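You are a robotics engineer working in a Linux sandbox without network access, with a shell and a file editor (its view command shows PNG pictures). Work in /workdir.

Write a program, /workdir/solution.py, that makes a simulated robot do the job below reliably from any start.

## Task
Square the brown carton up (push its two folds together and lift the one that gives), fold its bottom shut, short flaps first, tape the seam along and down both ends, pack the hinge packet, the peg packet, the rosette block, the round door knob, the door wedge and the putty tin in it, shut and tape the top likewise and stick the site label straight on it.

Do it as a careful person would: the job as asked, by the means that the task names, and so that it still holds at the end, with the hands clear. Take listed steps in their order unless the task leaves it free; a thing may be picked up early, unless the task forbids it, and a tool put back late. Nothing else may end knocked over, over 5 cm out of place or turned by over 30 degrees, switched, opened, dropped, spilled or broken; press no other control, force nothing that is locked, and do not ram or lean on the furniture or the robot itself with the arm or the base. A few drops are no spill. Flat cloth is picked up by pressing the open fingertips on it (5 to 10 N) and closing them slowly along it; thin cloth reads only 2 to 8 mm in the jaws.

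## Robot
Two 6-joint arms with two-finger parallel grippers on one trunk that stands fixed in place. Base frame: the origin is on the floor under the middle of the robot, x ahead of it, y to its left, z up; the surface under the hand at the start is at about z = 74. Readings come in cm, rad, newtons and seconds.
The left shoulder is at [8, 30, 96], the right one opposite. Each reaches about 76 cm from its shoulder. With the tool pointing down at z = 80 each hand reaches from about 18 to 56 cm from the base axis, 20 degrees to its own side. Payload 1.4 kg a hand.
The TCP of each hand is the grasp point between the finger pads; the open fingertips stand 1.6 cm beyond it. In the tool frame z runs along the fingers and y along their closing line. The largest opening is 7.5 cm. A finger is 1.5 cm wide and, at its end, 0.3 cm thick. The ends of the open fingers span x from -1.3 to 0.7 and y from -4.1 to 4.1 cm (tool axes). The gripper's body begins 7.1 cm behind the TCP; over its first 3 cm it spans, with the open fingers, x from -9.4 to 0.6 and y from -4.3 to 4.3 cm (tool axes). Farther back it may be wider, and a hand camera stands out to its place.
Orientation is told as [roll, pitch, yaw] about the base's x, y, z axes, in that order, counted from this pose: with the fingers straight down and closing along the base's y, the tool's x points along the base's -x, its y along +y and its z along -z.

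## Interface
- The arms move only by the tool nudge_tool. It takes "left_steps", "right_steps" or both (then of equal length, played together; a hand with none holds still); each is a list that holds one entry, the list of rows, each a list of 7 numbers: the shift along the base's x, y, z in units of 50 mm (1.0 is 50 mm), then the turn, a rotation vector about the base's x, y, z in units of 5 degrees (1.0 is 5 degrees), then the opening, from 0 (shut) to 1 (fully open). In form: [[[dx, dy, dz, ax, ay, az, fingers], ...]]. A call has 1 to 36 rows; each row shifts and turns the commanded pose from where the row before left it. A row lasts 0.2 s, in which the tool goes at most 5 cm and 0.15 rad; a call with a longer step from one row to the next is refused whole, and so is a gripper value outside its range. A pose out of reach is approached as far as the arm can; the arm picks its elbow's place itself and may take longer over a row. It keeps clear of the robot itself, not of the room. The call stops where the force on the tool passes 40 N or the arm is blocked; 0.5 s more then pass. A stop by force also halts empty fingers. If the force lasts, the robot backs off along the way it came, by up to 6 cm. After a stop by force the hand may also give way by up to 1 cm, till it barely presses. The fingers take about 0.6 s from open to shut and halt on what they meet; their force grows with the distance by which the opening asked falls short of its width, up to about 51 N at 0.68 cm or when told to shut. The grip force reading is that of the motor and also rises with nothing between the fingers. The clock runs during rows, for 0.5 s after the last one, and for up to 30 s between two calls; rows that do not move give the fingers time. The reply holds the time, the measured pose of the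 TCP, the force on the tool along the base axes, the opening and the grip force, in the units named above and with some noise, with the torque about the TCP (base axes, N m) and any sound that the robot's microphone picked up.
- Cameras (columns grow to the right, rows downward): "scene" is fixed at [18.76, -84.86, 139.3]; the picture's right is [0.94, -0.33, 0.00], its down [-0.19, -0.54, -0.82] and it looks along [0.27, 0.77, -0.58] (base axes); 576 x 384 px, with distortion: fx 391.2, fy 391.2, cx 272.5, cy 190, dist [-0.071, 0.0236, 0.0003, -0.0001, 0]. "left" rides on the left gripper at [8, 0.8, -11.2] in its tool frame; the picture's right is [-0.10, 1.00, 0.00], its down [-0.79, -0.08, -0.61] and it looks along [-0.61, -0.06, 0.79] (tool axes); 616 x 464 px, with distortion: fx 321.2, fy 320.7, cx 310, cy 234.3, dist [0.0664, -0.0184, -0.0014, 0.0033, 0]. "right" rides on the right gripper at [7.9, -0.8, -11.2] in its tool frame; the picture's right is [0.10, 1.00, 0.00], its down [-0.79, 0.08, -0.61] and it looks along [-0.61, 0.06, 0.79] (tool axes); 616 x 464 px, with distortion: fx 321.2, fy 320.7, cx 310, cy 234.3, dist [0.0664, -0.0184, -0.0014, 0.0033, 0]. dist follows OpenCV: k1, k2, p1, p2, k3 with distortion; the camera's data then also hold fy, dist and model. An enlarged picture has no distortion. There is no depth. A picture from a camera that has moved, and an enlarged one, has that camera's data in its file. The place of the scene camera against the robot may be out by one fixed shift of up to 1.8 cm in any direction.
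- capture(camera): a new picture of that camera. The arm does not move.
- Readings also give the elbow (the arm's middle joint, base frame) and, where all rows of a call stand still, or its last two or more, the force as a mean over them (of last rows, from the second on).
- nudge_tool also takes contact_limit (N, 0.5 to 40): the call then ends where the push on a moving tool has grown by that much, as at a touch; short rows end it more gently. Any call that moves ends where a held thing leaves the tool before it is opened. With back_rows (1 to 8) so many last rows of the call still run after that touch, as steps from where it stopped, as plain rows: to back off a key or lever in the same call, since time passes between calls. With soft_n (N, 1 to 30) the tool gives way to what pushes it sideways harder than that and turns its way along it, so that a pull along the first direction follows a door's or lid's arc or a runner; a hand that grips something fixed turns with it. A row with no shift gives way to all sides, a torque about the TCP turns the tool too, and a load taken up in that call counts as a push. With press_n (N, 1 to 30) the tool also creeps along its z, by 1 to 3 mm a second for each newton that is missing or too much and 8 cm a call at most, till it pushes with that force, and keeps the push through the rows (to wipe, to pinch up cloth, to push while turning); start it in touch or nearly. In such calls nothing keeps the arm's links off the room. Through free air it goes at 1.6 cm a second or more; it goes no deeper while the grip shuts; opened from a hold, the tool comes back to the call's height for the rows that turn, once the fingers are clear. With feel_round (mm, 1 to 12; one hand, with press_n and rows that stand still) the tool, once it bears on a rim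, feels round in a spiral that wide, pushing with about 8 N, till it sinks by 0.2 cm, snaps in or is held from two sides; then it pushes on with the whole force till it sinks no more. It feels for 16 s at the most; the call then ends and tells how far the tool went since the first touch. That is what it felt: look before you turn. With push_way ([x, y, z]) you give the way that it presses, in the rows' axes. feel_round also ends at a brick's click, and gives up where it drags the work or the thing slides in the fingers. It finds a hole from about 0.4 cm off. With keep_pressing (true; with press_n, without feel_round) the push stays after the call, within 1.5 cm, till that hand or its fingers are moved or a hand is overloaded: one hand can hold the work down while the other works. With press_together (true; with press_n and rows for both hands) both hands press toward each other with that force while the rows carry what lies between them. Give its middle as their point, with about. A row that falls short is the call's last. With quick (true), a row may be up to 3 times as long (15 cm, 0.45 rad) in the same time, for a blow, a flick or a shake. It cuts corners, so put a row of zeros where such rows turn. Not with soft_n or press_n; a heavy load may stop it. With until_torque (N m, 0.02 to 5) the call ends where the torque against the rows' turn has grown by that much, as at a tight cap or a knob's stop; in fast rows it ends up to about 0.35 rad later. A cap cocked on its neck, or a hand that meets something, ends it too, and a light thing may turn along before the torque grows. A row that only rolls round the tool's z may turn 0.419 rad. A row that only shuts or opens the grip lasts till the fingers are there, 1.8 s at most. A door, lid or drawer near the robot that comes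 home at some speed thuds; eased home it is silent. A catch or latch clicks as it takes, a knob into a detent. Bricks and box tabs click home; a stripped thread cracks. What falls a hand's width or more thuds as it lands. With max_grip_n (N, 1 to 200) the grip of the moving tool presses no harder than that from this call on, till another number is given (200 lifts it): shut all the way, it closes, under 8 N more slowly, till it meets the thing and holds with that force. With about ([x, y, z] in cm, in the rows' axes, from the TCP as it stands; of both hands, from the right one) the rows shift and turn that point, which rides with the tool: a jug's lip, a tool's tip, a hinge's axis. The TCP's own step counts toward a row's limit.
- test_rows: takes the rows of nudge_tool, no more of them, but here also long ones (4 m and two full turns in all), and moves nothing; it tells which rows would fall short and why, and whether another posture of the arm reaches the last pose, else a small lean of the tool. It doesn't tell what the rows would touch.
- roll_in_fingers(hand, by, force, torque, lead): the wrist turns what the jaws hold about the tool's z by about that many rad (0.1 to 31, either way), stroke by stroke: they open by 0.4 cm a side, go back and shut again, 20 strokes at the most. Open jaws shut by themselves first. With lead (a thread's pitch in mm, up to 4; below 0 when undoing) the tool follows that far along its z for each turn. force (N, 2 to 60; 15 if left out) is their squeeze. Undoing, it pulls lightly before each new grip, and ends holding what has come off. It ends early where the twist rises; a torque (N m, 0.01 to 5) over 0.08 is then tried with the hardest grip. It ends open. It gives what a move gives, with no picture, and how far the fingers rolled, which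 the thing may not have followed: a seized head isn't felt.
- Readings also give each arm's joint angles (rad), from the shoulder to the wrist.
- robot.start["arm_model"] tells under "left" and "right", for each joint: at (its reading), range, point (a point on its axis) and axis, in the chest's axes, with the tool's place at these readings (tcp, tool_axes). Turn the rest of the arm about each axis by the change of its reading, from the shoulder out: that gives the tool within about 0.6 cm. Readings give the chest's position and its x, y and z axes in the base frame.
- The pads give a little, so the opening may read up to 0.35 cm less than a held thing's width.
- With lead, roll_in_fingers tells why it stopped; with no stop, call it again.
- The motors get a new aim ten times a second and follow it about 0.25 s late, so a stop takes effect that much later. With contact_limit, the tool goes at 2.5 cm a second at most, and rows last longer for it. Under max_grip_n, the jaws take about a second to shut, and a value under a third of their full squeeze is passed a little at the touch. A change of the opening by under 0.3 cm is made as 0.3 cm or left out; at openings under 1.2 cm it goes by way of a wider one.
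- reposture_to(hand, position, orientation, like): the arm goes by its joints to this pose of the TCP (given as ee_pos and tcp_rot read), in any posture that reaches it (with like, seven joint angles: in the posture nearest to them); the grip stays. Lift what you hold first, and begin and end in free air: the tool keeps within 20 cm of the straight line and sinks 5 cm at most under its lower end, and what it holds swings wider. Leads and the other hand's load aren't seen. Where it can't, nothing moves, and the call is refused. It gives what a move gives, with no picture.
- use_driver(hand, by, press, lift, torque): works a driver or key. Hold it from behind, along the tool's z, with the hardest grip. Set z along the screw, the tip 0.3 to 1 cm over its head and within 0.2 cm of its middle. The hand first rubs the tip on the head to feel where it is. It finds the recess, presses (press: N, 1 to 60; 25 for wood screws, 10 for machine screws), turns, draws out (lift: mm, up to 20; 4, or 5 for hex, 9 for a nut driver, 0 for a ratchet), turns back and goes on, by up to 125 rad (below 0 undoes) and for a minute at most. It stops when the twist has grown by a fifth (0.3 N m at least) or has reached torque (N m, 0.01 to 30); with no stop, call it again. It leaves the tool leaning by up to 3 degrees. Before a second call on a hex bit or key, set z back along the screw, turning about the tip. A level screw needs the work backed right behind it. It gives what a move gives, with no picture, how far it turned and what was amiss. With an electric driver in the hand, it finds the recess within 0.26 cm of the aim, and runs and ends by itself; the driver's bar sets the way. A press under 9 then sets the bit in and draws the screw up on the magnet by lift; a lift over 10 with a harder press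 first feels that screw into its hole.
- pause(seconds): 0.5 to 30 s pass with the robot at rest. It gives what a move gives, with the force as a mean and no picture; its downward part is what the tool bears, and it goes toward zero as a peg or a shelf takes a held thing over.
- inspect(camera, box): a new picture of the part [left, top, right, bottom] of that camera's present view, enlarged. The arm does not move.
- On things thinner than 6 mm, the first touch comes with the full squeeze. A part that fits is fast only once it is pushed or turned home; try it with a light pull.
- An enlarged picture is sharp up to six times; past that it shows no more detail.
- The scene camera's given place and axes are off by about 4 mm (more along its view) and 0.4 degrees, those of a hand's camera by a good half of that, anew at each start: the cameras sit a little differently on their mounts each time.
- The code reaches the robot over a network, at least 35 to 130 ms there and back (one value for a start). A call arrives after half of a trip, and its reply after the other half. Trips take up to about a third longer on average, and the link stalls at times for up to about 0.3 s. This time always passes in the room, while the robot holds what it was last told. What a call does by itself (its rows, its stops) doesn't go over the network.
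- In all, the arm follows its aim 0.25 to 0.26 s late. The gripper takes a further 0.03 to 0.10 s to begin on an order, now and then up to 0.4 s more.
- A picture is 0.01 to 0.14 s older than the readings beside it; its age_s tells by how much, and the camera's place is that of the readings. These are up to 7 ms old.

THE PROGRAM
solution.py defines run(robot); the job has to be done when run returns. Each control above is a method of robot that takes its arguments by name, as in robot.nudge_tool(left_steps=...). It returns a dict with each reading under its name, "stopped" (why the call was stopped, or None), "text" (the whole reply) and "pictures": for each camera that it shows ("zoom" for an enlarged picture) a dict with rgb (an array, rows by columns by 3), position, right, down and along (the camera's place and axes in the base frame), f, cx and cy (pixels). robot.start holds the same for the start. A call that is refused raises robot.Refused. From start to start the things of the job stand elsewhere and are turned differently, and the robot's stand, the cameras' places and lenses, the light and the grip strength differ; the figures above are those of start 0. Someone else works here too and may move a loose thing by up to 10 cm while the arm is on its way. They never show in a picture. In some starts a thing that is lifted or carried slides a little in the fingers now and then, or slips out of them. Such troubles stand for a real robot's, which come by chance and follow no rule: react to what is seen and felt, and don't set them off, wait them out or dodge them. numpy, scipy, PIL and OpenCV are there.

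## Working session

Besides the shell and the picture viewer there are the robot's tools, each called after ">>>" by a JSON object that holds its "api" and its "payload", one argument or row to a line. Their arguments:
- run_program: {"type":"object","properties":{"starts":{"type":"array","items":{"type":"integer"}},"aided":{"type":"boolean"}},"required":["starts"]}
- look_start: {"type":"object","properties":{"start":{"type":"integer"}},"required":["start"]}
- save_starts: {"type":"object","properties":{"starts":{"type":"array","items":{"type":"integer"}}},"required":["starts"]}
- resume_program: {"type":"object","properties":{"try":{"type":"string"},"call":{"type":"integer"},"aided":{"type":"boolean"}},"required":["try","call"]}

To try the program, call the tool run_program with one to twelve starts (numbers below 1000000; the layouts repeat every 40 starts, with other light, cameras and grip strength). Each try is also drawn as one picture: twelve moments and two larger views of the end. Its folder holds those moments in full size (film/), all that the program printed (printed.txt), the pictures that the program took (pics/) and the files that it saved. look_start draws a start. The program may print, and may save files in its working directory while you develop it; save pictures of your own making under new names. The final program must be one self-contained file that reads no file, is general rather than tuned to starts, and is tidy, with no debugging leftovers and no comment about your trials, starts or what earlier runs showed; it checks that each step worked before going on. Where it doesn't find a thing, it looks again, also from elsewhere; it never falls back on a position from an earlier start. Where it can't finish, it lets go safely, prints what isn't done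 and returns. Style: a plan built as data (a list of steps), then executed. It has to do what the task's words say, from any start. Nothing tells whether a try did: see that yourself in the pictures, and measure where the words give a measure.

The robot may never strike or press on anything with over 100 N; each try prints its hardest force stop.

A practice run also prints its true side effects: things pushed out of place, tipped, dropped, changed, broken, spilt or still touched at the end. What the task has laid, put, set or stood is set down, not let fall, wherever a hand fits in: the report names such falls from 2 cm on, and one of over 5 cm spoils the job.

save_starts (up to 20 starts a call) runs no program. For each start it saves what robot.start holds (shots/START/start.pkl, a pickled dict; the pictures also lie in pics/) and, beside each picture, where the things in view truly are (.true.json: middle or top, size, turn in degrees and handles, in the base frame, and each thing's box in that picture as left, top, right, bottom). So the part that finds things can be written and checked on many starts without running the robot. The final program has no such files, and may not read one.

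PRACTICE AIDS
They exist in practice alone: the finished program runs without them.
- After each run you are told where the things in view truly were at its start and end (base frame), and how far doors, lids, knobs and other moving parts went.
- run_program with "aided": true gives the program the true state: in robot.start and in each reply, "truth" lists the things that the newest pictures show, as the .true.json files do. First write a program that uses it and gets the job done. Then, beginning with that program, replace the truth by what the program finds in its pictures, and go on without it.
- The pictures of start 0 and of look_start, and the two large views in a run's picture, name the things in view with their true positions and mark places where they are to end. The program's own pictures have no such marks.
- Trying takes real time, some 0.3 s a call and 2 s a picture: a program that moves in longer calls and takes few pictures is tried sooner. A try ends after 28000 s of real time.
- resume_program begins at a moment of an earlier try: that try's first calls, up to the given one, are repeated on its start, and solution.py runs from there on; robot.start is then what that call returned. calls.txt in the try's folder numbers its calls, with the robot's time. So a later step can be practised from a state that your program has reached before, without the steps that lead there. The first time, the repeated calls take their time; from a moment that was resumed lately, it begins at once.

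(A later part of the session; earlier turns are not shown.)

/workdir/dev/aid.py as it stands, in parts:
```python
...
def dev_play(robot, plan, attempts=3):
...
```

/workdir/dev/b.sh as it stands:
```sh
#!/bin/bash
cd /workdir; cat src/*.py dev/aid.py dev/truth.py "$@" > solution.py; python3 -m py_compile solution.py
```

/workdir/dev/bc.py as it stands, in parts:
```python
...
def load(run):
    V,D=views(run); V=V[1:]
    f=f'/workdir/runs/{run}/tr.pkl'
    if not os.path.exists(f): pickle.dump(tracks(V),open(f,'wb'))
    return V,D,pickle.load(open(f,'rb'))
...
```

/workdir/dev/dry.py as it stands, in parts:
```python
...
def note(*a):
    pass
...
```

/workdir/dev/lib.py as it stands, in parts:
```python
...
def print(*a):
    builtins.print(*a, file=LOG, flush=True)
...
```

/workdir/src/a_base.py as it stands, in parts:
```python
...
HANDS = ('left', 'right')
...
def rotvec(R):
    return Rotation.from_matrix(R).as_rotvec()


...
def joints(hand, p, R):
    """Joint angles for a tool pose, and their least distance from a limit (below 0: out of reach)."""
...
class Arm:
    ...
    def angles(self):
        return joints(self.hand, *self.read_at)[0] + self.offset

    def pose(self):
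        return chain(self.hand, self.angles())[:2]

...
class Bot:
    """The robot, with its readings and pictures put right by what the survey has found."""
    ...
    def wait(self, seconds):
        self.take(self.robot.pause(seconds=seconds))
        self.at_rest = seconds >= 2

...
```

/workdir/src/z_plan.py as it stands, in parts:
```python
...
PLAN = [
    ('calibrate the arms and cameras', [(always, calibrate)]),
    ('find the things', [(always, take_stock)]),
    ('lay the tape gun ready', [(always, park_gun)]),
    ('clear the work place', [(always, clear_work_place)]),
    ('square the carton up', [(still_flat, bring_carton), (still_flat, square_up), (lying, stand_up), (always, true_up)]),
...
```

View /workdir/tmp/m.png

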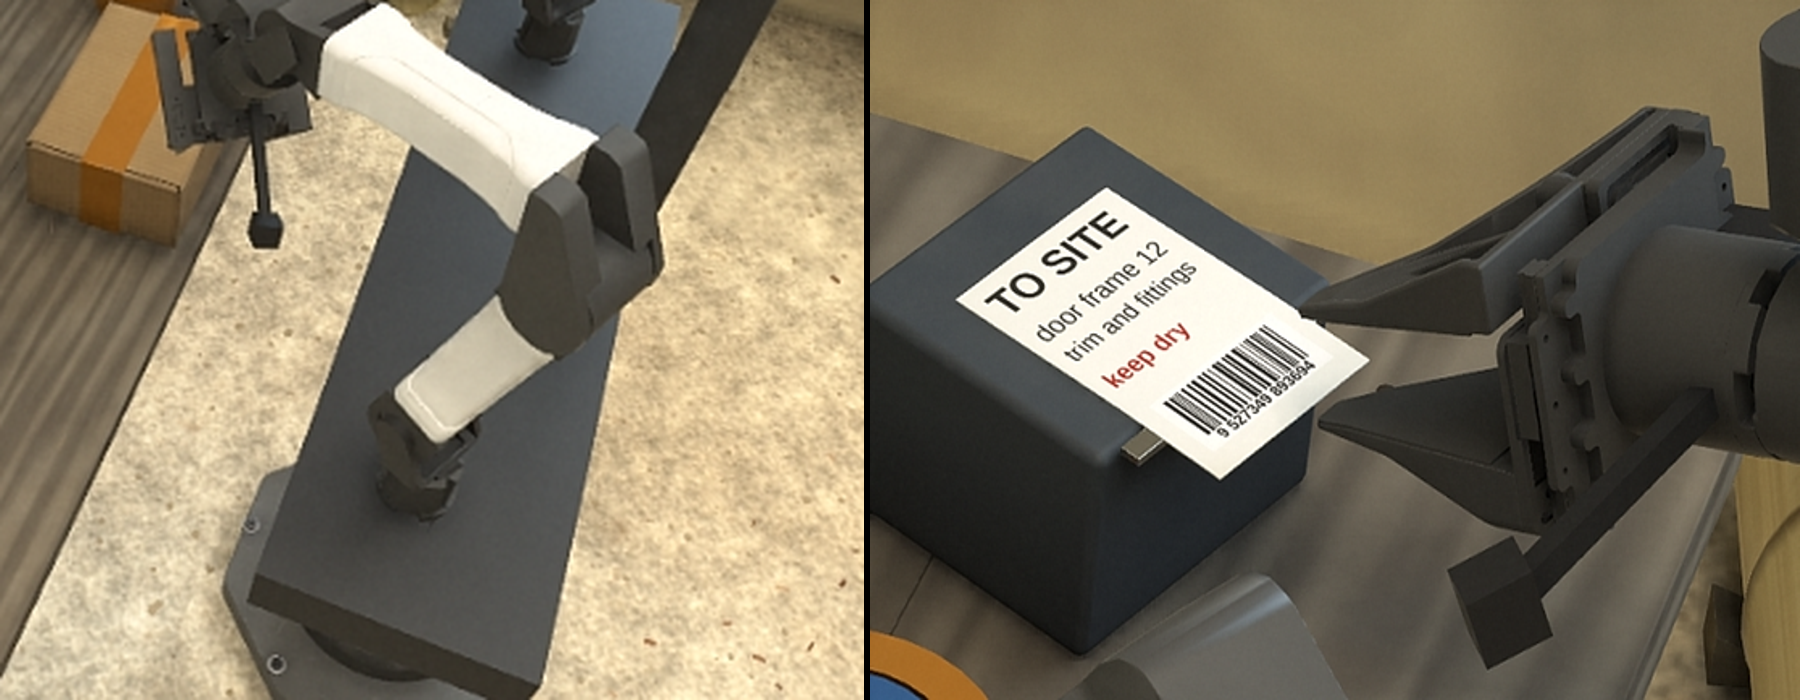

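```bash
cd /workdir; cat dev/aid.py | cut -c1-240
```

```text
# ================================================================ DEV ONLY
import builtins, resource, copy, glob, pickle, time, traceback
np.set_printoptions(precision=2, suppress=True, linewidth=170, legacy='1.25')
DRY = globals().get('DRY', False)
LOG = open('log.txt', 'w'); LAG = open('lag.txt', 'w')
import sys, types
SOL = sys.modules['sol'] = types.ModuleType('sol')
Thing.tilt = np.zeros(2)
for _c in (Thing, Carton, Label): _c.__module__ = 'sol'; setattr(SOL, _c.__name__, _c)
def note(*a):
    builtins.print(*[round(float(v), 2) if isinstance(v, (float, np.floating)) else v for v in a], file=LOG, flush=True)
class Proxy:
    def __init__(s, robot):
        s.robot, s.start, s.Refused = robot, robot.start, robot.Refused
        s.truth, s.fresh, s.calls, s.last, s.t, s.reply = {}, {}, 0, 0, robot.start['t'], robot.start
        s.take(robot.start)
    def take(s, r):
        if r.get('truth'):
            s.fresh = {t['name']: t for t in r['truth']}; s.truth.update(s.fresh)
        if 'left_ee_pos' in r:
            s.t, s.last, s.reply = r['t'], s.calls, r
            odd = [l for l in r['text'].split('\n') if l and not l.startswith(('t:', 'left_', 'right_', 'chest', 'stops so far', 'left joints allow', 'right joints allow'))]
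            if odd: note('   !! t=%.0f' % s.t, ' | '.join(odd)[:240], '||', r['stopped'] or '')
        return r
    def __getattr__(s, name):
        def call(**k):
            try: r = getattr(s.robot, name)(**k)
            except s.Refused as e: note('   !! REFUSED', name, str(e)[:200]); raise
            s.calls += 1
            return s.take(r)
        return call
VIEWS = []
class DevBot(Bot):
    def look(b, camera):
        v = Bot.look(b, camera)
        v.truth, v.t, v.tag, v.sum = b.robot.fresh, b.robot.t, b.known.get('tag'), int(v.rgb.sum())
        VIEWS.append(v)
        if 'survey' not in b.known and len(VIEWS) > 22: VIEWS[:-30] = [o if isinstance(o, dict) else light(o) for o in VIEWS[:-30]]
        for old in VIEWS[22:-8]: getattr(old, 'maps', {}).clear()
        return v
    def send(b, goals):
        b.goal = {h: g[-1] for h, g in goals.items()}
        return Bot.send(b, goals)
    def take(b, reply):
        Bot.take(b, reply)
        for h, (p, R, _) in getattr(b, 'goal', {}).items() if not DRY else ():
            a = b.arm[h]; d, r = norm(p - a.read_at[0]), np.degrees(norm(rotvec(R @ a.read_at[1].T)))
            if d > 2.5 or r > 6 or reply['stopped']: builtins.print(b.robot.calls, f"t={reply['t']:.1f}", b.known.get('tag'), h, f'dp={d:.1f} dR={r:.1f}', np.degrees(joints(h, p, R)[0] - joints(h, *a.read_at)[0]).round(1), np.degrees(joints
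        return reply
    def solve(b, hand, p, R, opening):
        if DRY: DRY(b, hand, p, R, opening)
        return Bot.solve(b, hand, p, R, opening) if not DRY else joints(hand, p, R)[0]
def show(b, tag='', hands=HANDS):
    if DRY: return
    for h in hands:
        a = b.arm[h]; p, R = a.pose(); r = b.robot.reply
        note(f"[{tag}] t={b.robot.t:.0f} {h[0]} p={p.round(1)} dp={(p - a.aim[0]).round(1)} dR={np.degrees(rotvec(R @ a.aim[1].T)).round(0)} P={a.felt().round(1)} op={a.opening} q={np.degrees(a.angles()).round().astype(int)} lag={np.degrees
def light(v):
    if isinstance(v, dict): return v
    w = copy.copy(v); w.rgb = w.free = w.maps = None; w.shape = v.rgb.shape if v.rgb is not None else v.shape
    return w.__dict__
class Stop(BaseException): pass
class Merit(float): pass
_merit_of = merit_of
def merit_of(*a):
    m = Merit(_merit_of(*a)); m.parts = np.round(a[:3], 2); return m
def dev_play(robot, plan, attempts=3):
    global ATTEMPTS, recover
    ATTEMPTS = attempts
    P = Proxy(robot); b = DevBot(P); first = [0]; snaps = {}
    if P.t > .2:
        found = [(abs(t - P.t) + sum(norm(v['at'][h] - b.arm[h].read_at[0]) for h in HANDS), -i, t, f)
                 for i, f in enumerate(sorted(glob.glob('/workdir/runs/*/index.pkl'))) for t, v in pickle.load(open(f, 'rb')).items()]
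        gap, _, t, f = min(found); S = pickle.load(open(f.replace('index', 'state'), 'rb'))[t]
        note('resumed', f, t, gap, S['name'])
        for h in HANDS: b.arm[h].__dict__.update(S['arms'][h])
        b.known, first[0], P.calls, P.truth = S['known'], S['k'] + 1, S['call'], {**S['truth'], **P.truth}
        b.things, b.lost = S['things'], S.get('lost', {})
        first[0] = globals().get('FIRST', first[0]); b.known['mend'] = S['name'].startswith('FAILED')
    def snap(k, name):
        known = {n: v for n, v in b.known.items() if n not in ('survey', 'last views')}
        snaps[P.t] = copy.deepcopy(dict(at={h: b.arm[h].read_at[0] for h in HANDS}, arms={h: b.arm[h].__dict__ for h in HANDS}, known=known, things=b.things, lost=b.lost, k=k, name=name, call=P.last, truth=P.truth))
    def wrap_step(k, step, k0):
        def action(b, *args):
            b.known['tag'] = step.__name__; t0 = time.process_time(); first[0] = 0
            try: step(b, *args)
            except Exception as e:
                note('FAILED in', k, step.__name__, 't=%.0f call=%d' % (P.t, P.last), repr(e), '' if isinstance(e, Trouble) else traceback.format_exc()[-600:], '|', ' < '.join(f'{f.name}:{f.lineno}' for f in traceback.extract_tb(e.__traceba
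                if DRY: builtins.print('FAILED in', step.__name__, traceback.format_exc()[-700:] if not isinstance(e, Trouble) else e); raise Stop
                snap(k0[0] - 1, 'FAILED ' + step.__name__); show(b, 'fail'); P.capture(camera='scene')
                if not isinstance(e, (Trouble, P.Refused)) or P.t > globals().get('LIMIT', 3000): raise Stop
                raise
            note(f'== {k} {step.__name__} t={P.t:.1f} call={P.last} cpu={time.process_time() - t0:.0f} mb={resource.getrusage(0).ru_maxrss // 1024}')
            if DRY: DRY(b, None, step.__name__)
            elif k >= 0: snap(k, step.__name__)
        return action
    k, k0, plain = 0, [0], recover; recover = wrap_step(-1, plain, k0)
    try:
        for aim, steps in plan:
            k0[0] = k; wrapped = [((lambda b, c=c, i=k + i: i >= first[0] and c(b)), wrap_step(k + i, a, k0), *args) for i, (c, a, *args) in enumerate(steps)]
            k += len(steps)
            if k <= first[0]: continue
            if b.known.pop('mend', False): wrapped.insert(0, (lambda b, once=[1]: once and once.pop(), recover))
            trouble = carry_out(b, aim, wrapped)
            if trouble:
                note('GAVE UP', aim, repr(trouble))
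                if not isinstance(trouble, Doubt): break
        else: wrap_step(k, let_go, k0)(b); note('ALL DONE')
    except (Stop, Trouble): pass
    recover = plain
    if not DRY:
        pickle.dump(snaps, open('state.pkl', 'wb')); pickle.dump({t: dict(at=v['at']) for t, v in snaps.items()}, open('index.pkl', 'wb'))
        pickle.dump(dict(views=[light(v) for v in VIEWS], truth=P.truth, offset={h: b.arm[h].offset for h in HANDS}), open('views.pkl', 'wb'))
```

```bash
cd /workdir; cat > dev/x17.py <<'E'
_settle = Bot.settle
def settle(b, hands):
    a = b.right
    def tell(tag):
        q = joints('right', *a.aim)[0]
        note('   settle', tag, 'dp', (a.pose()[0] - a.aim[0]).round(1), 'gap', np.degrees(q - a.angles()).round(1), 'bias', np.degrees(a.bias).round(1), 'way', a.way.round(1), 'sent-read', np.degrees(joints('right', *a.sent)[0] - joints('right', *a.read_at)[0]).round(1), b.robot.reply['right_contact_force'], np.degrees(b.robot.reply['right_joint angles']).round(1))
    if b.known.get('tag') == 'take_label': tell('in')
    _settle(b, hands)
    if b.known.get('tag') == 'take_label':
        tell('out')
Bot.settle = settle
_spy = spy_label
def spy_label(b, tag):
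    _spy(b, tag)
    if tag == 'before':
        b.wait(2); Bot.settle(b, ['right']); Bot.settle(b, ['right']); Bot.settle(b, ['right']); raise Stop
def run(robot): dev_play(robot, PLAN)
E
dev/b.sh dev/x17.py
```

```text
(no output)
```

>>> {"api": "resume_program", "payload": {
  "try": "129_start241",
  "call": 723,
  "aided": true
}}

```text
start 241: the program ran to its end; ended at 1505 s after 14 calls; force stops 1, the hardest at 40 N; side effects: none; picture: runs/130_start241/film.png
truly, at the start (base frame, cm): brown carton middle [51.4, 7.6, 74.2], turned -82.0 degrees; hinge packet middle [55.8, 35.2, 75.4], turned 174.0 degrees; brown carton inside top [47.0, 6.9, 82.8], turned -82.0 degrees; peg packet middle [41.7, 29.3, 75.7], turned 12.0 degrees; rosette block middle [58.8, 25.9, 75.2], turned -161.0 degrees; round door knob middle [71.4, 27.9, 75.9], turned -109.0 degrees; door wedge middle [66.3, 39.4, 75.5], turned -24.0 degrees; putty tin middle [47.2, 49.9, 75.7], turned 116.0 degrees; site label middle [51.7, -48.6, 81.5], turned -111.0 degrees; brown carton back bottom flap middle [44.5, -10.6, 75.2], turned to 0.0 degrees (shut 90.0, open 0.0); brown carton front bottom flap middle [42.1, 6.3, 74.2], turned to 0.0 degrees (shut 90.0, open 0.0); brown carton right bottom flap middle [45.4, -14.0, 74.5], turned to -0.0 degrees (shut 90.0, open 0.0); brown carton left bottom flap middle [42.0, 9.8, 74.9], turned to 0.0 degrees (shut 90.0, open 0.0); brown carton back wall middle [53.8, -9.3, 75.2], turned to 178.0 degrees (shut 90.0, open 0.0); brown carton left wall middle [50.9, 11.0, 74.9], turned to 2.0 degrees (shut 90.0, open 0.0); brown carton back top flap middle [63.1, -8.0, 75.2], turned to 0.0 degrees (shut 90.0, open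 0.0)
truly, at the end (base frame, cm): brown carton middle [54.3, -5.5, 79.2], turned -89.0 degrees; peg packet middle [42.3, -6.1, 76.2], turned 91.0 degrees; rosette block middle [48.5, 1.5, 75.9], turned -89.0 degrees; door wedge middle [42.0, 1.9, 76.2], turned 91.0 degrees; putty tin middle [49.5, -4.5, 79.0], turned -151.0 degrees; site label middle [51.7, -48.6, 81.5], turned -111.0 degrees; label feeder middle [54.2, -49.5, 77.7], turned -111.0 degrees; blue tape gun middle [51.8, -30.1, 76.9], turned -2.0 degrees; brown carton left top flap middle [45.6, 2.1, 83.8], turned to 91.1 degrees (shut 90.0, open 0.0); brown carton left wall middle [45.5, 6.4, 79.2], turned to 88.7 degrees (shut 90.0, open 0.0); brown carton back top flap middle [41.2, -6.0, 84.3], turned to 90.4 degrees (shut 90.0, open 0.0); brown carton back wall middle [36.9, -6.0, 79.2], turned to 91.3 degrees (shut 90.0, open 0.0); brown carton front top flap middle [50.0, -5.5, 84.3], turned to 90.3 degrees (shut 90.0, open 0.0); brown carton left bottom flap middle [45.6, 2.1, 74.5], turned to 89.7 degrees (shut 90.0, open 0.0); brown carton front bottom flap middle [50.0, -5.5, 74.2], turned to 90.0 degrees (shut 90.0, open 0.0)
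truly, parts that move: brown carton back bottom flap turns from 90 (shut) to 0 (open) degrees: 0 at the start, -2.1 to 90.4 on the way, 90 at the end; brown carton front bottom flap turns from 90 (shut) to 0 (open) degrees: 0 at the start, -0.4 to 90.4 on the way, 90 at the end; brown carton right bottom flap turns from 90 (shut) to 0 (open) degrees: -0 at the start, -0.6 to 163.6 on the way, 89.7 at the end; brown carton left bottom flap turns from 90 (shut) to 0 (open) degrees: 0 at the start, 0 to 163.8 on the way, 89.7 at the end; brown carton back wall turns from 90 (shut) to 0 (open) degrees: 178 at the start, 45 to 178 on the way, 91.3 at the end; brown carton left wall turns from 90 (shut) to 0 (open) degrees: 2 at the start, 2 to 135 on the way, 88.7 at the end; brown carton back top flap turns from 90 (shut) to 0 (open) degrees: 0 at the start, -1 to 90.4 on the way, 90.4 at the end; brown carton left top flap turns from 90 (shut) to 0 (open) degrees: 0 at the start, -1.5 to 140.7 on the way, 91.1 at the end
```

```bash
cd /workdir; cat runs/130_start241/log.txt | cut -c1-300
```

```text
resumed /workdir/runs/129_start241/index.pkl 1486.7 0.0 return_gun
   seen feeder [ 53.9 -47.9] -19 m=0.09[ 0.6   0.69 47.49] | err [ 0.1 -0.1] 1
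   settle in dp [-0.7  0.1 -0.4] gap [ 0.5 -2.6 -1.8  5.7  0.2 -1.4] bias [ 0.9  0.   0.7 -2.5  1.2 -1.7] way [-1.  1. -1. -1. -1.  1.] sent-read [ 0.9 -1.5 -2.   2.2  0.6 -2.3] [-1.0, 0.4, 1.3] [-32.4  37.5   0.  152.  -73.6  79.5  85.4]
   settle out dp [ 0.5 -0.4  1.3] gap [ 0.  -1.7 -0.1  6.8 -0.2 -0.6] bias [ 1.1 -1.1 -0.9 -1.3  1.3 -2.3] way [ 1. -1. -1.  1.  1. -1.] sent-read [ 1.5 -3.9 -2.   6.4  1.8 -3.6] [-0.9, -0.5, -2.6] [-32.   36.5   0.  150.4 -74.5  79.8  84.6]
   settle in dp [ 0.5 -0.4  1.3] gap [ 0.  -1.7 -0.1  6.8 -0.2 -0.6] bias [ 1.1 -1.1 -0.9 -1.3  1.3 -2.3] way [ 1. -1. -1.  1.  1. -1.] sent-read [ 1.5 -3.9 -2.   6.4  1.8 -3.6] [-0.9, -0.5, -2.6] [-32.   36.5   0.  150.4 -74.5  79.8  84.6]
   settle out dp [ 0.5 -0.3  1.4] gap [-0.  -0.1 -0.1  4.2 -0.   0.1] bias [ 1.1 -2.6 -1.   1.2  1.2 -2.8] way [ 1. -1. -1.  1. -1. -1.] sent-read [ 1.4 -3.8 -2.1  6.5  0.4 -3.5] [-1.2, -0.3, -3.6] [-31.9  34.9   0.  150.3 -71.9  79.5  84. ]
   <before> t=1499 tips [ 47.4 -45.8  83.1] op 3.17 [ 52.9 -47.5  81.5] yaw -19.57 tilt 0 [81.4, 81.6] [7.6, 11.4, 0.0] 
   settle in dp [ 0.5 -0.3  1.4] gap [-0.   0.  -0.   3.8  0.2  0.2] bias [ 1.1 -2.6 -1.   1.2  1.2 -2.8] way [ 1. -1. -1.  1. -1. -1.] sent-read [ 1.5 -3.7 -2.   6.   0.6 -3.3] [-1.2, 0.9, -2.3] [-31.9  34.8   0.  150.3 -71.6  79.4  83.9]
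   settle out dp [ 0.2 -0.2  0.5] gap [-0.   0.4 -0.1  0.9 -0.4 -0.3] bias [ 1.1 -2.6 -1.   3.8  1.3 -2.7] way [ 1. -1. -1.  1.  1.  1.] sent-read [ 1.4 -3.4 -2.1  5.7  1.6 -2.2] [-1.1, -0.1, -2.2] [-31.9  34.5   0.  150.3 -68.6  79.9  84.3]
   settle in dp [ 0.2 -0.2  0.5] gap [-0.   0.4 -0.1  0.9 -0.4 -0.3] bias [ 1.1 -2.6 -1.   3.8  1.3 -2.7] way [ 1. -1. -1.  1.  1.  1.] sent-read [ 1.4 -3.4 -2.1  5.7  1.6 -2.2] [-1.1, -0.1, -2.2] [-31.9  34.5   0.  150.3 -68.6  79.9  84.3]
   settle out dp [-0.1  0.1 -0.2] gap [ 0.1 -0.4 -0.   0.3  0.5  0.5] bias [ 1.1 -2.4 -1.1  4.6  1.1 -2.8] way [ 1.  1. -1.  1. -1. -1.] sent-read [ 1.5 -1.7 -2.1  5.9  0.8 -3.1] [-0.8, 1.7, 1.4] [-32.   35.4   0.  150.3 -68.2  79.1  83.6]
   settle in dp [-0.1  0.1 -0.2] gap [ 0.1 -0.4 -0.   0.3  0.5  0.5] bias [ 1.1 -2.4 -1.1  4.6  1.1 -2.8] way [ 1.  1. -1.  1. -1. -1.] sent-read [ 1.5 -1.7 -2.1  5.9  0.8 -3.1] [-0.8, 1.7, 1.4] [-32.   35.4   0.  150.3 -68.2  79.1  83.6]
   settle out dp [-0. -0.  0.] gap [ 0.   0.2 -0.1 -0.2 -0.1 -0.2] bias [ 1.1 -2.6 -1.1  4.9  1.3 -2.6] way [ 1. -1. -1.  1.  1.  1.] sent-read [ 1.5 -3.6 -2.1  5.7  1.9 -2.1] [0.6, 0.5, -1.9] [-31.9  34.7   0.  150.3 -67.6  79.8  84.3]
```

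```bash
cd /workdir; grep -a '!!' runs/129_start241/log.txt | cut -c1-220; echo; grep -a "right" runs/129_start241/lag.txt | tail -22 | cut -c1-170; cat > tmp/q.py <<'E'
import sys; sys.path.insert(0,'dev')
from off import *
for run in ['129_start241','129_start248','129_start265']:
  print(run)
  for s in pickle.load(open(f'/workdir/runs/{run}/state.pkl','rb')).values():
    if s['name'] in ('calibrate','park_gun','true_up','check_strip','lay_over','return_gun','take_label','make_room_for_gun','fold_long_flaps'):
        out=[]
        for h in HANDS:
            a=s['arms'][h]
            out+= [h[0],(a['sent'][0]-a['read_at'][0]).round(1),np.degrees(rotvec(a['sent'][1]@a['read_at'][1].T)).round(0),'bias',np.degrees(a['bias']).round(0)]
        print(f"{s['name']:18}",*out)
E
timeout 200 python3 tmp/q.py
```

```text
   !! t=326 stopped in row 2 (left hand): the force on the tool passed its limit at 40 N (the readings are from after the stop); the commanded pose is now the measured one || stopped in row 2 (left hand): the force on th
   !! t=433 heard: rip || 
   !! t=442 heard: rip, rip, rip || 
   !! t=454 heard: rip, rip || 
   !! t=458 heard: snap || 
   !! t=581 heard: rip || 
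   !! t=590 heard: rip, rip, rip || 
   !! t=601 heard: rip, rip || 
   !! t=604 heard: snap || 
   !! t=1241 heard: rip, snap, rip || 
   !! t=1250 heard: rip, rip, rip || 
   !! t=1258 heard: rip || 
   !! t=1262 heard: rip, rip || 
   !! t=1265 heard: snap || 
   !! t=1385 heard: rip || 
   !! t=1388 heard: rip, snap, rip || 
   !! t=1398 heard: rip, rip, rip || 
   !! t=1409 heard: rip, rip || 
   !! t=1412 heard: snap || 

671 t=1376.5 lay_tape right dp=5.3 dR=10.5 [ 2.2 -0.5 -2.3 -7.2  3.7 -4. ] [  7. -22. 140. -36.  98.   4.] [3.0, -1.7, -2.8] 
672 t=1379.1 lay_tape right dp=5.4 dR=10.5 [ 2.1 -0.5 -2.4 -7.1  3.4 -4. ] [  7. -22. 140. -36.  98.   4.] [1.6, -0.6, -3.2] 
674 t=1381.5 lay_tape right dp=4.6 dR=9.1 [ 1.9 -0.7 -2.2 -5.9  3.1 -3.4] [  8.   3. 156. -73.  99.   4.] [0.5, -2.2, -0.4] 
675 t=1382.5 lay_tape right dp=5.8 dR=9.4 [ 1.8 -2.  -4.3 -2.9  3.  -3.5] [  8.  -1. 154. -71.  99.   4.] [-0.5, -0.1, -6.9] 
676 t=1383.5 lay_tape right dp=5.8 dR=9.5 [ 1.8 -2.  -4.3 -2.9  2.2 -3.7] [  8.  -1. 153. -70.  97.   4.] [-0.5, -0.7, -7.1] 
677 t=1385.3 lay_tape right dp=6.4 dR=11.0 [ 2.9 -0.6 -4.5 -4.1 -1.5  2.8] [ 13.   2. 153. -70.  98.  10.] [-2.4, -5.2, -2.8] 
678 t=1388.5 lay_tape right dp=5.9 dR=9.1 [ 1.3 -0.6 -5.  -3.3  2.4 -3.3] [ 10. -15. 146. -48. 100.   4.] [-1.1, 0.6, -7.2] 
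679 t=1391.3 lay_tape right dp=4.8 dR=7.2 [ 1.5  1.8 -5.3 -3.8  3.6 -4.5] [ 25. -14. 137. -37. 116.  -5.] [-3.9, -2.1, -5.8] 
680 t=1392.5 lay_tape right dp=5.7 dR=9.2 [ 0.8  1.5 -5.  -6.3  2.7 -4.5] [ 24. -12. 136. -40. 116.  -5.] [-3.2, -0.7, -6.4] 
681 t=1397.5 lay_tape right dp=2.2 dR=8.1 [ 1.   3.4 -2.5  4.4  1.5 -3.5] [ 42.   3. 131. -35. 132.  -4.] [-1.2, -3.1, 2.7] 
684 t=1408.7 lay_tape right dp=4.8 dR=6.9 [-0.   0.4 -5.6 -3.4  2.1 -2.8] [ 53.  15. 113. -42. 145.   7.] [-1.4, -3.2, -3.9] 
685 t=1410.9 cut_tape right dp=2.6 dR=4.1 [ 0.2  1.  -3.3 -3.4  1.6 -2.7] [ 55.  20. 115. -47. 146.   7.] [0.6, 0.0, -1.5] 
687 t=1413.5 cut_tape right dp=5.3 dR=5.8 [ 0.1 -1.2 -5.7 -1.   1.6 -3. ] [ 55.  14. 109. -39. 146.   7.] [-0.1, -0.2, -7.1] 
688 t=1415.9 cut_tape right dp=3.2 dR=5.9 [ 0.5 -0.3 -1.9 -3.4 -1.4 -4.2] [ 22. -20. 131. -25. 112.  -5.] [1.7, -0.2, -2.0] 
691 t=1424.2 lay_gun_by right dp=4.2 dR=5.7 [ 0.8 -1.6 -5.   3.9 -4.3 -1.9] [-60.  39.  86.  53.  87.  93.] [-0.8, -0.3, -5.7] 
695 t=1433.6 check_strip right dp=19.1 dR=110.4 [ 33.7 -25.7   8.2   7.3 -11.8 -74.6] [  4. -14. 105.  71.  65. -51.] [2.6, -1.3, 1.0] 
707 t=1459.0 return_gun right dp=1.2 dR=6.2 [ 0.3 -0.6  1.4 -3.1 -2.  -4. ] [-67.  43.  81.  59.  55. -97.] [-0.8, 4.8, 0.7] 
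715 t=1470.3 return_gun right dp=3.6 dR=6.1 [ 0.5 -4.6  0.6 -0.5 -3.2 -1. ] [-63.  34.  83.  59.  53. -89.] [-0.6, 0.4, -5.7] 
716 t=1474.6 return_gun right dp=4.8 dR=9.9 [ 1.2  0.1 -2.  -7.7  1.8 -1.4] [ -0.  15. 123.   2.  90.  -1.] [-0.5, 0.6, -2.9] 
717 t=1475.6 return_gun right dp=5.0 dR=9.9 [ 1.2 -0.2 -2.1 -7.3  1.8 -1.4] [ -0.  24. 128. -12.  90.  -1.] [-0.1, -0.2, -3.7] 
718 t=1476.6 return_gun right dp=4.3 dR=7.3 [ 1.2  0.1 -3.6 -2.9  2.2 -2.4] [ -1.  25. 125. -10.  92.  -3.] [-3.7, 0.8, -3.7] 
719 t=1478.4 return_gun right dp=3.4 dR=7.1 [ 1.2 -0.  -1.7 -4.5  2.1 -2.2] [ -1.  30. 128. -18.  92.  -3.] [1.3, 0.2, -1.7] 
129_start241
true_up            l [-0.5  0.3 -0.2] [-0.  1. -1.] bias [-0. -0. -0. -0.  0. -0.] r [-0.7 -0.1 -0.4] [1. 1. 0.] bias [-0. -0.  1. -1. -0. -0.]
fold_long_flaps    l [-3.2  3.9 -7.3] [13. 11.  3.] bias [ 0. -2.  1. -3. -1.  3.] r [ 0.4 -0.   1.3] [-2. -3.  2.] bias [ 0. -0.  0. -3.  1. -0.]
check_strip        l [ 0.1 -0.7  0.7] [-0. -1. -2.] bias [ 0. -2.  1. -3. -1.  3.] r [0.1 0.3 1. ] [-1. -3.  3.] bias [ 1.  1. -3.  1.  0. -3.]
lay_over           l [ 0.1 -0.2  1.2] [ 0. -2. -1.] bias [ 1. -1. -1.  0.  2.  0.] r [0.3 0.  1.1] [-2. -3.  3.] bias [ 1. -1. -1.  0.  2. -2.]
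fold_long_flaps    l [-4.4  4.3 -7.4] [13. 10.  2.] bias [ 1. -1.  2. -4. -0.  2.] r [0.4 0.  1.1] [-2. -3.  2.] bias [ 1. -1. -1.  0. -0. -1.]
check_strip        l [ 0.8 -1.   1. ] [-1. -3. -1.] bias [ 1. -1.  2. -4. -0.  2.] r [-0.2  0.5  0.3] [-1. -1.  3.] bias [ 1.  1. -3.  1.  0. -2.]
make_room_for_gun  l [ 0.2 -0.5  0.5] [-1. -2.  0.] bias [ 1. -1.  2. -4. -0.  2.] r [-0.   0.2  0.3] [-1. -2.  2.] bias [ 1.  1. -3.  1.  0. -2.]
return_gun         l [ 0.4 -0.5  0.6] [-1. -2.  0.] bias [ 1. -1.  2. -4. -0.  2.] r [0.8 0.4 0.3] [-2.  0.  3.] bias [ 1.  0.  1. -2.  1. -2.]
take_label         l [ 0.4 -0.4  0.6] [-1. -2.  0.] bias [ 1. -1.  2. -4. -0.  2.] r [0.8 0.2 1.5] [-2.  2.  1.] bias [ 1. -3. -1.  1.  1. -3.]
129_start248
true_up            l [-0.3  0.1 -0.4] [ 0.  1. -1.] bias [ 0. -0.  1. -1.  0.  0.] r [-0.6 -0.2 -0.4] [-0.  1.  0.] bias [-0. -0.  0. -1. -0. -0.]
fold_long_flaps    l [-3.9  4.5 -7.7] [14. 12.  2.] bias [-0.  0.  1. -3.  0.  1.] r [-0.3 -0.2  0.4] [ 0. -0. -0.] bias [ 0. -0.  0.  0. -0.  0.]
check_strip        l [-0.  -0.4  0.5] [-1. -0. -1.] bias [-0.  0.  1. -3.  0.  1.] r [-0.3  0.4  0.6] [ 1. -0.  0.] bias [-0. -0. -0. -3.  0. -0.]
lay_over           l [-0.  -0.   0.9] [-0. -1. -1.] bias [ 0. -1. -0.  0.  1.  0.] r [-0.2 -0.1  0.6] [-0. -1.  1.] bias [-0. -0. -0.  0. -0. -0.]
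fold_long_flaps    l [-5.1  4.7 -6.6] [13. 12.  2.] bias [ 0. -1.  0. -3. -0.  3.] r [-0.2  0.   0.5] [-0. -1. -0.] bias [ 0. -0. -0.  1. -0.  0.]
check_strip        l [ 0.4 -0.7  1.4] [-2. -3. -1.] bias [ 0. -1.  0. -3. -0.  3.] r [-0.4  0.2  0.7] [ 1. -0.  0.] bias [-0. -0. -0. -3. -0.  0.]
make_room_for_gun  l [ 0.1 -0.5  0.8] [-1. -2.  0.] bias [ 0. -1.  0. -3. -0.  3.] r [-0.6  0.   0.1] [0. 0. 1.] bias [-0. -0. -0. -3. -0.  0.]
return_gun         l [ 0.1 -0.4  0.7] [-1. -1.  0.] bias [ 0. -1.  0. -3. -0.  3.] r [-0.1 -0.1 -0.3] [-0.  1. -0.] bias [-1. -1.  0. -3. -0. -1.]
take_label         l [ 0.2 -0.3  0.6] [-1. -1.  0.] bias [ 0. -1.  0. -3. -0.  3.] r [-0.1 -0.2  1.1] [-0. -1. -0.] bias [-1. -0. -0.  0. -1. -1.]
129_start265
true_up            l [-0.4  0.2 -0.2] [ 0.  1. -0.] bias [ 0.  0.  0. -0.  0.  0.] r [-0.7 -0.1 -0.4] [-0.  1.  1.] bias [ 0. -0.  0. -0. -0.  0.]
fold_long_flaps    l [-4.1  4.6 -7.5] [14. 12.  2.] bias [ 0.  0.  0. -1.  0.  1.] r [-0.3  0.   0.3] [ 0. -0. -1.] bias [ 0. -0. -1.  0. -0.  1.]
check_strip        l [-0.3 -0.4  0.3] [-0.  1. -0.] bias [ 0.  0.  0. -1.  0.  1.] r [-0.8  0.3 -0.2] [0. 1. 1.] bias [ 0. -0.  0. -2. -0. -0.]
lay_over           l [0.1 0.1 0.6] [ 0. -1. -1.] bias [-0.  0. -0. -2. -0.  0.] r [-0.4 -0.   0.7] [-1. -1.  1.] bias [ 0. -0.  0. -2.  0.  1.]
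fold_long_flaps    l [-4.6  5.2 -5.8] [13. 11.  3.] bias [-0. -2. -0. -2. -0.  3.] r [-0.2 -0.1  0.7] [-0. -1. -0.] bias [ 0. -0.  0.  0. -0.  1.]
check_strip        l [ 0.6 -0.5  2. ] [-2. -3.  1.] bias [-0. -2. -0. -2. -0.  3.] r [-0.5  0.1 -0.3] [0. 0. 1.] bias [ 0. -0. -0. -1. -0.  0.]
make_room_for_gun  l [ 0.8 -0.4  1.5] [-1. -2.  1.] bias [-0. -2. -0. -2. -0.  3.] r [-0.4 -0.1 -0.2] [0. 0. 0.] bias [ 0. -0. -0. -1. -0.  0.]
return_gun         l [ 0.7 -0.1  1.2] [-1. -2.  1.] bias [-0. -2. -0. -2. -0.  3.] r [ 0.2  0.1 -0.5] [0. 1. 1.] bias [-0.  0. -0. -2. -0.  1.]
take_label         l [ 0.6 -0.1  1.1] [-1. -2.  1.] bias [-0. -2. -0. -2. -0.  3.] r [ 0.2 -0.   0.8] [ 0.  0. -1.] bias [ 0.  0. -1. -2.  0.  0.]
```

```bash
cd /workdir; grep -n "settle" src/*.py | cut -c1-170; for r in 119 120 121 122 123 124 129; do for f in runs/${r}_start*/calls.txt; do echo -n "$(grep -c reposture $f) "; done; echo; done; grep -n "regain" src/*.py; cat src/d_see.py
```

```text
src/a_base.py:325:    def move(self, left=None, right=None, step=3.0, turn_step=0.11, rest=0, settle=0):
src/a_base.py:349:        for _ in range(settle):
src/a_base.py:350:            self.settle(ways)
src/a_base.py:363:    def settle(self, hands):
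src/e_carton.py:54:    bot.both(lambda h: [(None, None, 0), at_fold(h, track[0], touch[h], 1, 1.7)], step=1.2, settle=2)
src/e_carton.py:106:        bot.go('left', stage(18, 1.3, 0.8), stage(18, 0.9, height), step=0.5, settle=2)
src/e_carton.py:135:    bot.move([(*hover['left'][:2], 0), on_ledge(flat, 18, 1.3, TABLE + 1)], [(*hover['right'][:2], 5 / 7.5), (beside + Z,)], step=1.2, settle=1)
src/e_carton.py:211:    bot.go(hand, *way['down'], step=0.8, settle=1)
src/e_carton.py:238:    bot.both(lambda h: [(*grip(h, place, 0, 0), 0, -2.5 * Z)], settle=0)
src/e_carton.py:296:    bot.both(lambda h: [stage(h, start[h], 6, share=0)], settle=1)
src/f_turn.py:64:    bot.both(lambda h: [stage(h, 0, start[2], away=0.8)], settle=2)
src/g_tape.py:70:    bot.go('right', (p - 3.5 * R[:, 2], R, 0.8), settle=1)
src/g_tape.py:71:    bot.go('right', (p,), step=1, settle=1)
src/g_tape.py:94:    bot.go('right', (p + 3 * Z,), settle=1)
src/g_tape.py:199:    roll((-15, -6.8, 8), step=1.5, settle=2)
src/g_tape.py:207:        roll((-13.6, 2, 5), (-10.6, 2.4, 0), step=0.8, settle=1)
src/g_tape.py:221:        bot.go('right', rolling(bot, -15.5, 3.2, 8), settle=1)
src/h_pack.py:106:    bot.go('left', holding(thing, grip, 6, twist), holding(thing, grip, 3, twist), settle=2)
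src/h_pack.py:107:    bot.go('left', holding(thing, grip, 0, twist), step=1, settle=1)
src/h_pack.py:128:    bot.go('left', (p + 2 * Z,), settle=2)
src/h_pack.py:198:    bot.go('left', (p - 4 * R[:, 2], R), settle=2)
src/h_pack.py:199:    bot.go('left', (p,), step=1, settle=1)
src/h_pack.py:224:    bot.go('left', *way[:7], step=2, settle=2)
src/h_pack.py:286:    bot.go('left', (p + 3 * way + 5 * Z, None, 0.3), (p + 2 * Z,), step=1.5, settle=1)
src/i_label.py:58:    bot.go('right', way[0], step=1.5, settle=2)
src/i_label.py:112:    bot.go('right', bot.right.aim, settle=2)
src/i_label.py:119:    bot.go('right', (tip(start + 1.8 * Z, R), R), settle=2)
1 0 2 0 0 0 1 0 
0 
0 
0 0 0 0 0 0 
2 0 0 1 0 0 11 0 
0 0 0 0 0 0 0 0 
0 0 1 1 1 0 0 0 
src/a_base.py:352:    def regain(self):
src/c_room.py:265:    bot.regain()


# ---------------------------------------------------------------- finding the things

CELL, FAINT = 0.4, -0.07
AHEAD, ACROSS = np.arange(12, 80, CELL), np.arange(-76, 76, CELL)
BENDS = {'skew': vec(15, 0, 0, 0, 0), 'short flaps': vec(0, 20, 20, 0, 0), 'long flaps': vec(0, 0, 0, 15, 15)}


def table_tones(views):
    """The tones of the table in one camera's pictures: of all that lies on it, it is the plainest."""
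    grid = sheet(line(40, 66, 27), line(-45, 60, 100), TABLE)
    seen = np.vstack([tones(view.sample(view.rgb, grid))[view.sample(view.free, grid) > 250] for view in views])
    middle = np.median(seen[seen[:, 1] - seen[:, 2] < np.median(seen[:, 1] - seen[:, 2])], 0)
    for _ in range(3):
        middle = np.median(seen[norm(seen[:, 1:] - middle[1:]) < 0.07], 0)
    return middle


def lies_in(thing, other):
    """Whether the middle or one of the ends of a thing lies in another."""
    half = 0 if isinstance(thing, Carton) else (thing.size[0] - thing.size[1]) / 2
    points = [level(thing.centre, TABLE + 0.3)] + [thing.centre + s * half * thing.axes[:, 0] for s in (1, -1) if half]
    return other.block().distance(np.array(points)).min() <= 0


def best_fit(guesses, views, spread, others):
    """The best fit from several first guesses, each in the pictures that show it best; none may lie in another thing."""
    faces, best = [other.shape()[0] for other in others], (guesses[0], -1.0)
    for guess in guesses:
        probe = Probe(guess)
        ranked = sorted(views, key=lambda view: -probe.weights(guess, view, faces)[0].sum() / norm(guess.centre - view.eye))
        turns = isinstance(guess, Carton) or guess.fallen or TURNS.get(guess.name, 1) > 0
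        thing, merit = fit(guess, ranked[:5], np.r_[spread[:2], spread[2] * turns, spread[3:]], others)
        if merit > best[1] and not any(lies_in(thing, other) for other in others):
            best = thing, merit
    return best


def upright(name, place):
    return [Thing(SIZES[name], place, yaw, name=name) for yaw in range(0, TURNS[name], 90) or [0]]


def on_its_side(name, place):
    rolls = {'door wedge': (90, -90), 'round door knob': (85, -85)}.get(name, [90])
    return [Thing(SIZES[name], place, yaw, name=name, tilt=(roll, 0)).resting()
            for roll in rolls for yaw in range(0, max(180, TURNS[name]), 60)]


class Survey:
    """Pictures of the whole table, merged into views from above. After an upset, a thing may lie on its side."""

    def __init__(self, views, upset=False):
        self.views, self.upset, self.tops = views, upset, {}

    def from_above(self, height):
        """The tones that most pictures agree on at a height, on a level grid; not a number where none shows it."""
        if height not in self.tops:
            grid, layers = sheet(AHEAD, ACROSS, TABLE + height), []
            for view in self.views:
                shown = (norm(grid - view.eye) < 3 * (view.eye[2] - TABLE - height)) & (view.sample(view.free, grid) > 250)
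                layers.append(np.where(shown[..., None], tones(view.sample(view.rgb, grid)) - view.table, np.nan))
            self.tops[height] = np.ma.median(np.ma.masked_invalid(layers), 0).filled(np.nan)
        return self.tops[height]

    def edges(self):
        """How near the table comes to the robot, and how far it goes to the right and to the left."""
        def onset(strip, count):
            return np.argmax(np.convolve(strip, [1] * 8 + [-1] * 8, 'same')[:count])

        bare = np.nan_to_num(likeness(self.from_above(0), 'table'), nan=-1) > 0
        front = np.mean([AHEAD[onset(bare[:, np.abs(ACROSS - y) < 10].mean(1), 75)] for y in (-35, 35)])
        strip = bare[(AHEAD > front + 2) & (AHEAD < 70)].mean(0)
        return front, ACROSS[onset(strip, 85)], ACROSS[-1 - onset(strip[::-1], 70)]

    def patches(self, height, paint, size, allowed):
        """The middles of the patches that suit a paint better than their surroundings do, the best one first."""
        like = np.nan_to_num(likeness(self.from_above(height), paint), nan=-1).astype(np.float32)
        inner, outer = (cv2.GaussianBlur(like, (0, 0), width / CELL) for width in (size / 3, size))
        like, grid = inner - 0.8 * outer - 3 * ~allowed, sheet(AHEAD, ACROSS, TABLE)
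        for _ in range(4):
            middle = grid[np.unravel_index(like.argmax(), like.shape)]
            like[norm(grid - middle) < size + 2] = -9
            yield middle

    def guesses(self, name, allowed):
        """For each likely place of a thing, the ways in which it may lie there."""
        if name == 'carton':
            return ([Carton(p, 8, -90, -88)] for p in self.patches(0, 'card', 22, allowed))
        if name == 'gun':
            return ([Thing(SIZES[name], p - turn(Z, yaw) @ ROLL, yaw, name=name) for yaw in range(0, 360, 90)]
                    for p in self.patches(4, 'orange', 9, allowed))
        if name == 'feeder':
            return ([Thing(SIZES[name], p, yaw, name=name) for yaw in (-20, 15)]
                    for p in self.patches(7.5, 'white', 8, allowed & (ACROSS < -15) & (AHEAD < 70)[:, None]))
        return (upright(name, p) + on_its_side(name, p) * self.upset for p in self.patches(2.3, SHAPES[name][0][2][0], 4, allowed))

    def seek(self, name, others, edges, near=NONE, within=np.inf):
        """Finds a thing on the table by its paint; returns it with the merit of its fit."""
        grid, (front, right, left) = sheet(AHEAD, ACROSS, TABLE), edges
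        x, y = grid[..., 0], grid[..., 1]
        allowed = np.all([x > front, x < 77, y > right, y < left, norm(grid - level(near, TABLE)) < within]
                         + [other.block().distance(grid) > 0.5 for other in others], 0)
        fits = []
        for guesses in self.guesses(name, allowed):
            fits.append(best_fit(guesses, self.views, [2, 2, 25], others))
            if fits[-1][1] > 0.1:
                break
        return max(fits, key=lambda found: found[1])


def others_than(bot, name):
    return [thing for other, thing in bot.things.items() if other != name and other not in bot.lost]


def look_round(bot, hands, shift):
    """New pictures of the whole table, from those postures of the survey, shifted a little, that are free."""
    views = []
    for degrees in SURVEY:
        poses = {h: posture(h, np.add(degrees, [shift, 0, -abs(shift), 0, 0, 0])) for h in hands}
        poses = {h: (*pose, bot.arm[h].idle()) for h, pose in poses.items() if clearance(bot, h, pose, 7.5, blocks_of(bot)) > 3}
        if poses:
            travel(bot, **poses)
            views += [bot.look(h) for h in poses]
    travel(bot, **{h: (*posture(h, REST), bot.arm[h].idle()) for h in hands})
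    return views


def take_stock(bot):
    """Finds the edges of the table and all things of the job."""
    survey = Survey(bot.known['survey'])
    edges = bot.known['edges'] = survey.edges()
    bot.known['work place'] = vec(np.clip(edges[0] + 11, 39, 45), 0, TABLE)
    for name in ('carton', 'gun', 'feeder', *ITEMS):
        bot.things.pop(name, None)
        thing, merit = None, -1.0
        for shift in (0, -10, -22):
            survey = Survey(survey.views + look_round(bot, HANDS, shift)) if shift else survey
            thing, merit = max((thing, merit), survey.seek(name, others_than(bot, name), edges), key=lambda found: found[1])
            seen(bot, name, thing, merit)
            if merit > 0:
                break
        require(merit > FAINT, f'the {name} is not found')
        bot.things[name] = thing
    bot.known['squaring place'] = squaring_place(bot)
    del bot.known['survey']


def play_of(box, bends):
    """By how much the skew and the upper flaps of the carton may differ from what is expected. Tape keeps it from skewing."""
    play = sum((BENDS[bend] for bend in bends), np.r_[0, 4 * (box.upper < 80)] * (box.skew > -80))
    return play * np.r_[box.lower[0] < 45, np.ones(4)]


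def refit(bot, name, views, bends=(), guess=None, least=0.0):
    """Looks for a thing where it is expected and, since it may have been moved, round about. True if it is there."""
    guess, others = guess or bot.things[name], others_than(bot, name)
    give = play_of(guess, bends) if name == 'carton' else [6 * (name in ITEMS)]
    spreads = ((1.5, 6), (5, 16)) if least >= 0 else ((1.5, 6),)
    thing, merit = max((best_fit([guess], views, np.r_[shift, shift, angle, give], others) for shift, angle in spreads),
                       key=lambda found: found[1])
    seen(bot, name, thing, merit, views)
    if merit > least:
        bot.things[name] = thing if name == 'carton' else thing.resting()
        bot.known['last views'] = views
    return merit > least


def watch(bot, name, hands, aside, nearer=0, steeper=0):
    """Takes the hands to where their cameras see a thing well, and takes a picture with each."""
    thing, blocks, goals = bot.things[name], blocks_of(bot), {}
    target = level(thing.centre, min(thing.centre[2], 85))
    for h in hands:
        if name == 'carton':
            bearing, slope, distance = -55 * SIDE[h], 38, 47
        else:
            bearing, slope, distance = heading(target - vec(6, 30 * SIDE[h], 0)), 60, 36
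        bearing, slope, distance = bearing + aside, slope + steeper, distance - nearer
        options = [(eyeing(target, bearing + 15 * i, slope + 10 * j, distance + 6 * k), i * i + j * j + k * k)
                   for i in range(-2, 3) for j in range(-2, 3) for k in (-1, 0, 1, 2)]
        options.sort(key=lambda option: option[1] + 200 * max(0, 0.1 - joints(h, *option[0])[1]))
        goals[h] = (*max(options[:30], key=lambda option: min(3, clearance(bot, h, option[0], 7.5, blocks)))[0], bot.arm[h].idle())
    travel(bot, **goals)
    return [bot.look(h) for h in hands]


def find(bot, name, *bends, hands=HANDS):
    """Finds a thing anew: from where it is best seen, then from other sides, then by a search."""
    views = []
    for aside in (0, 25, -25):
        views += watch(bot, name, hands, aside)
        if refit(bot, name, views, bends):
            return bot.things[name]
    if name == 'carton':
        box, before = bot.things[name], bot.known['carton before']
        mishaps = [before, box.but(pitch=-90 - box.pitch), *(box.but(yaw=box.yaw + angle) for angle in (45, 90, -45))]
        found = any(refit(bot, name, views, bends, guess, 0.03) for guess in mishaps)
    else:
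        found = search(bot, name, hands, 17)
    require(found or refit(bot, name, views[:len(hands)], bends, least=FAINT), f'the {name} is not found')
    return bot.things[name]


def search(bot, name, hands, within):
    """Looks for a thing round about where it last was. True if it is found."""
    views, last = [], bot.things[name]
    for shift in (0, -12):
        views += look_round(bot, hands, shift)
        bot.things[name], merit = Survey(views, True).seek(name, others_than(bot, name), bot.known['edges'], last.centre, within)
        seen(bot, name, bot.things[name], merit, views)
        if merit > FAINT and make_out(bot, name) if name in ITEMS else merit > 0:
            return True
        bot.things[name] = last
    return False


def make_out(bot, name):
    """Looks closely whether a thing is upright or has fallen over; what the fingers have felt counts too. True if it is there."""
    def merit_in_each(thing):
        return np.mean([best_fit([thing], [view], [0.6, 0.6, 3], others)[1] for view in views])

    views, others = [view for aside in (35, -35, 0) for view in watch(bot, name, ['left'], aside, 10)], others_than(bot, name)
    ways = [best_fit(guesses(name, bot.things[name].centre), views, [2, 2, 25], others)[0] for guesses in (upright, on_its_side)]
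    thing, merit = max(((thing, merit_in_each(thing)) for thing in ways),
                       key=lambda found: found[1] - 0.05 * bot.misgrips.count((name, found[0].fallen)))
    note('   ways', name, [round(merit_in_each(way), 3) for way in ways], 'truth', bot.robot.truth.get(name)); seen(bot, name, thing, merit, views)
    if merit > 0:
        bot.things[name] = thing
    return merit > 0


def alike(before, after, period):
    return norm(after.centre - before.centre) < 1.5 and abs(wrap(after.yaw - before.yaw, period or 1)) < 12


def approach(bot, name, plan, refine=True):
    """Takes the hands to where the plan has them hover, and looks once more; follows a thing that has been moved."""
    period = 360 if name in ITEMS and bot.things[name].fallen else TURNS.get(name, 360)
    for _ in range(4):
        before, hover = bot.things[name], plan()[0]
        travel(bot, **hover)
        if not refit(bot, name, [bot.look(h) for h in hover]) or not alike(before, bot.things[name], period):
            find(bot, name, hands=list(hover))
            travel(bot, **plan()[0])
        elif not refine:
            bot.things[name] = before
        if alike(before, bot.things[name], period):
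            return plan()
    raise Trouble(f'the {name} does not stay in one place')
```

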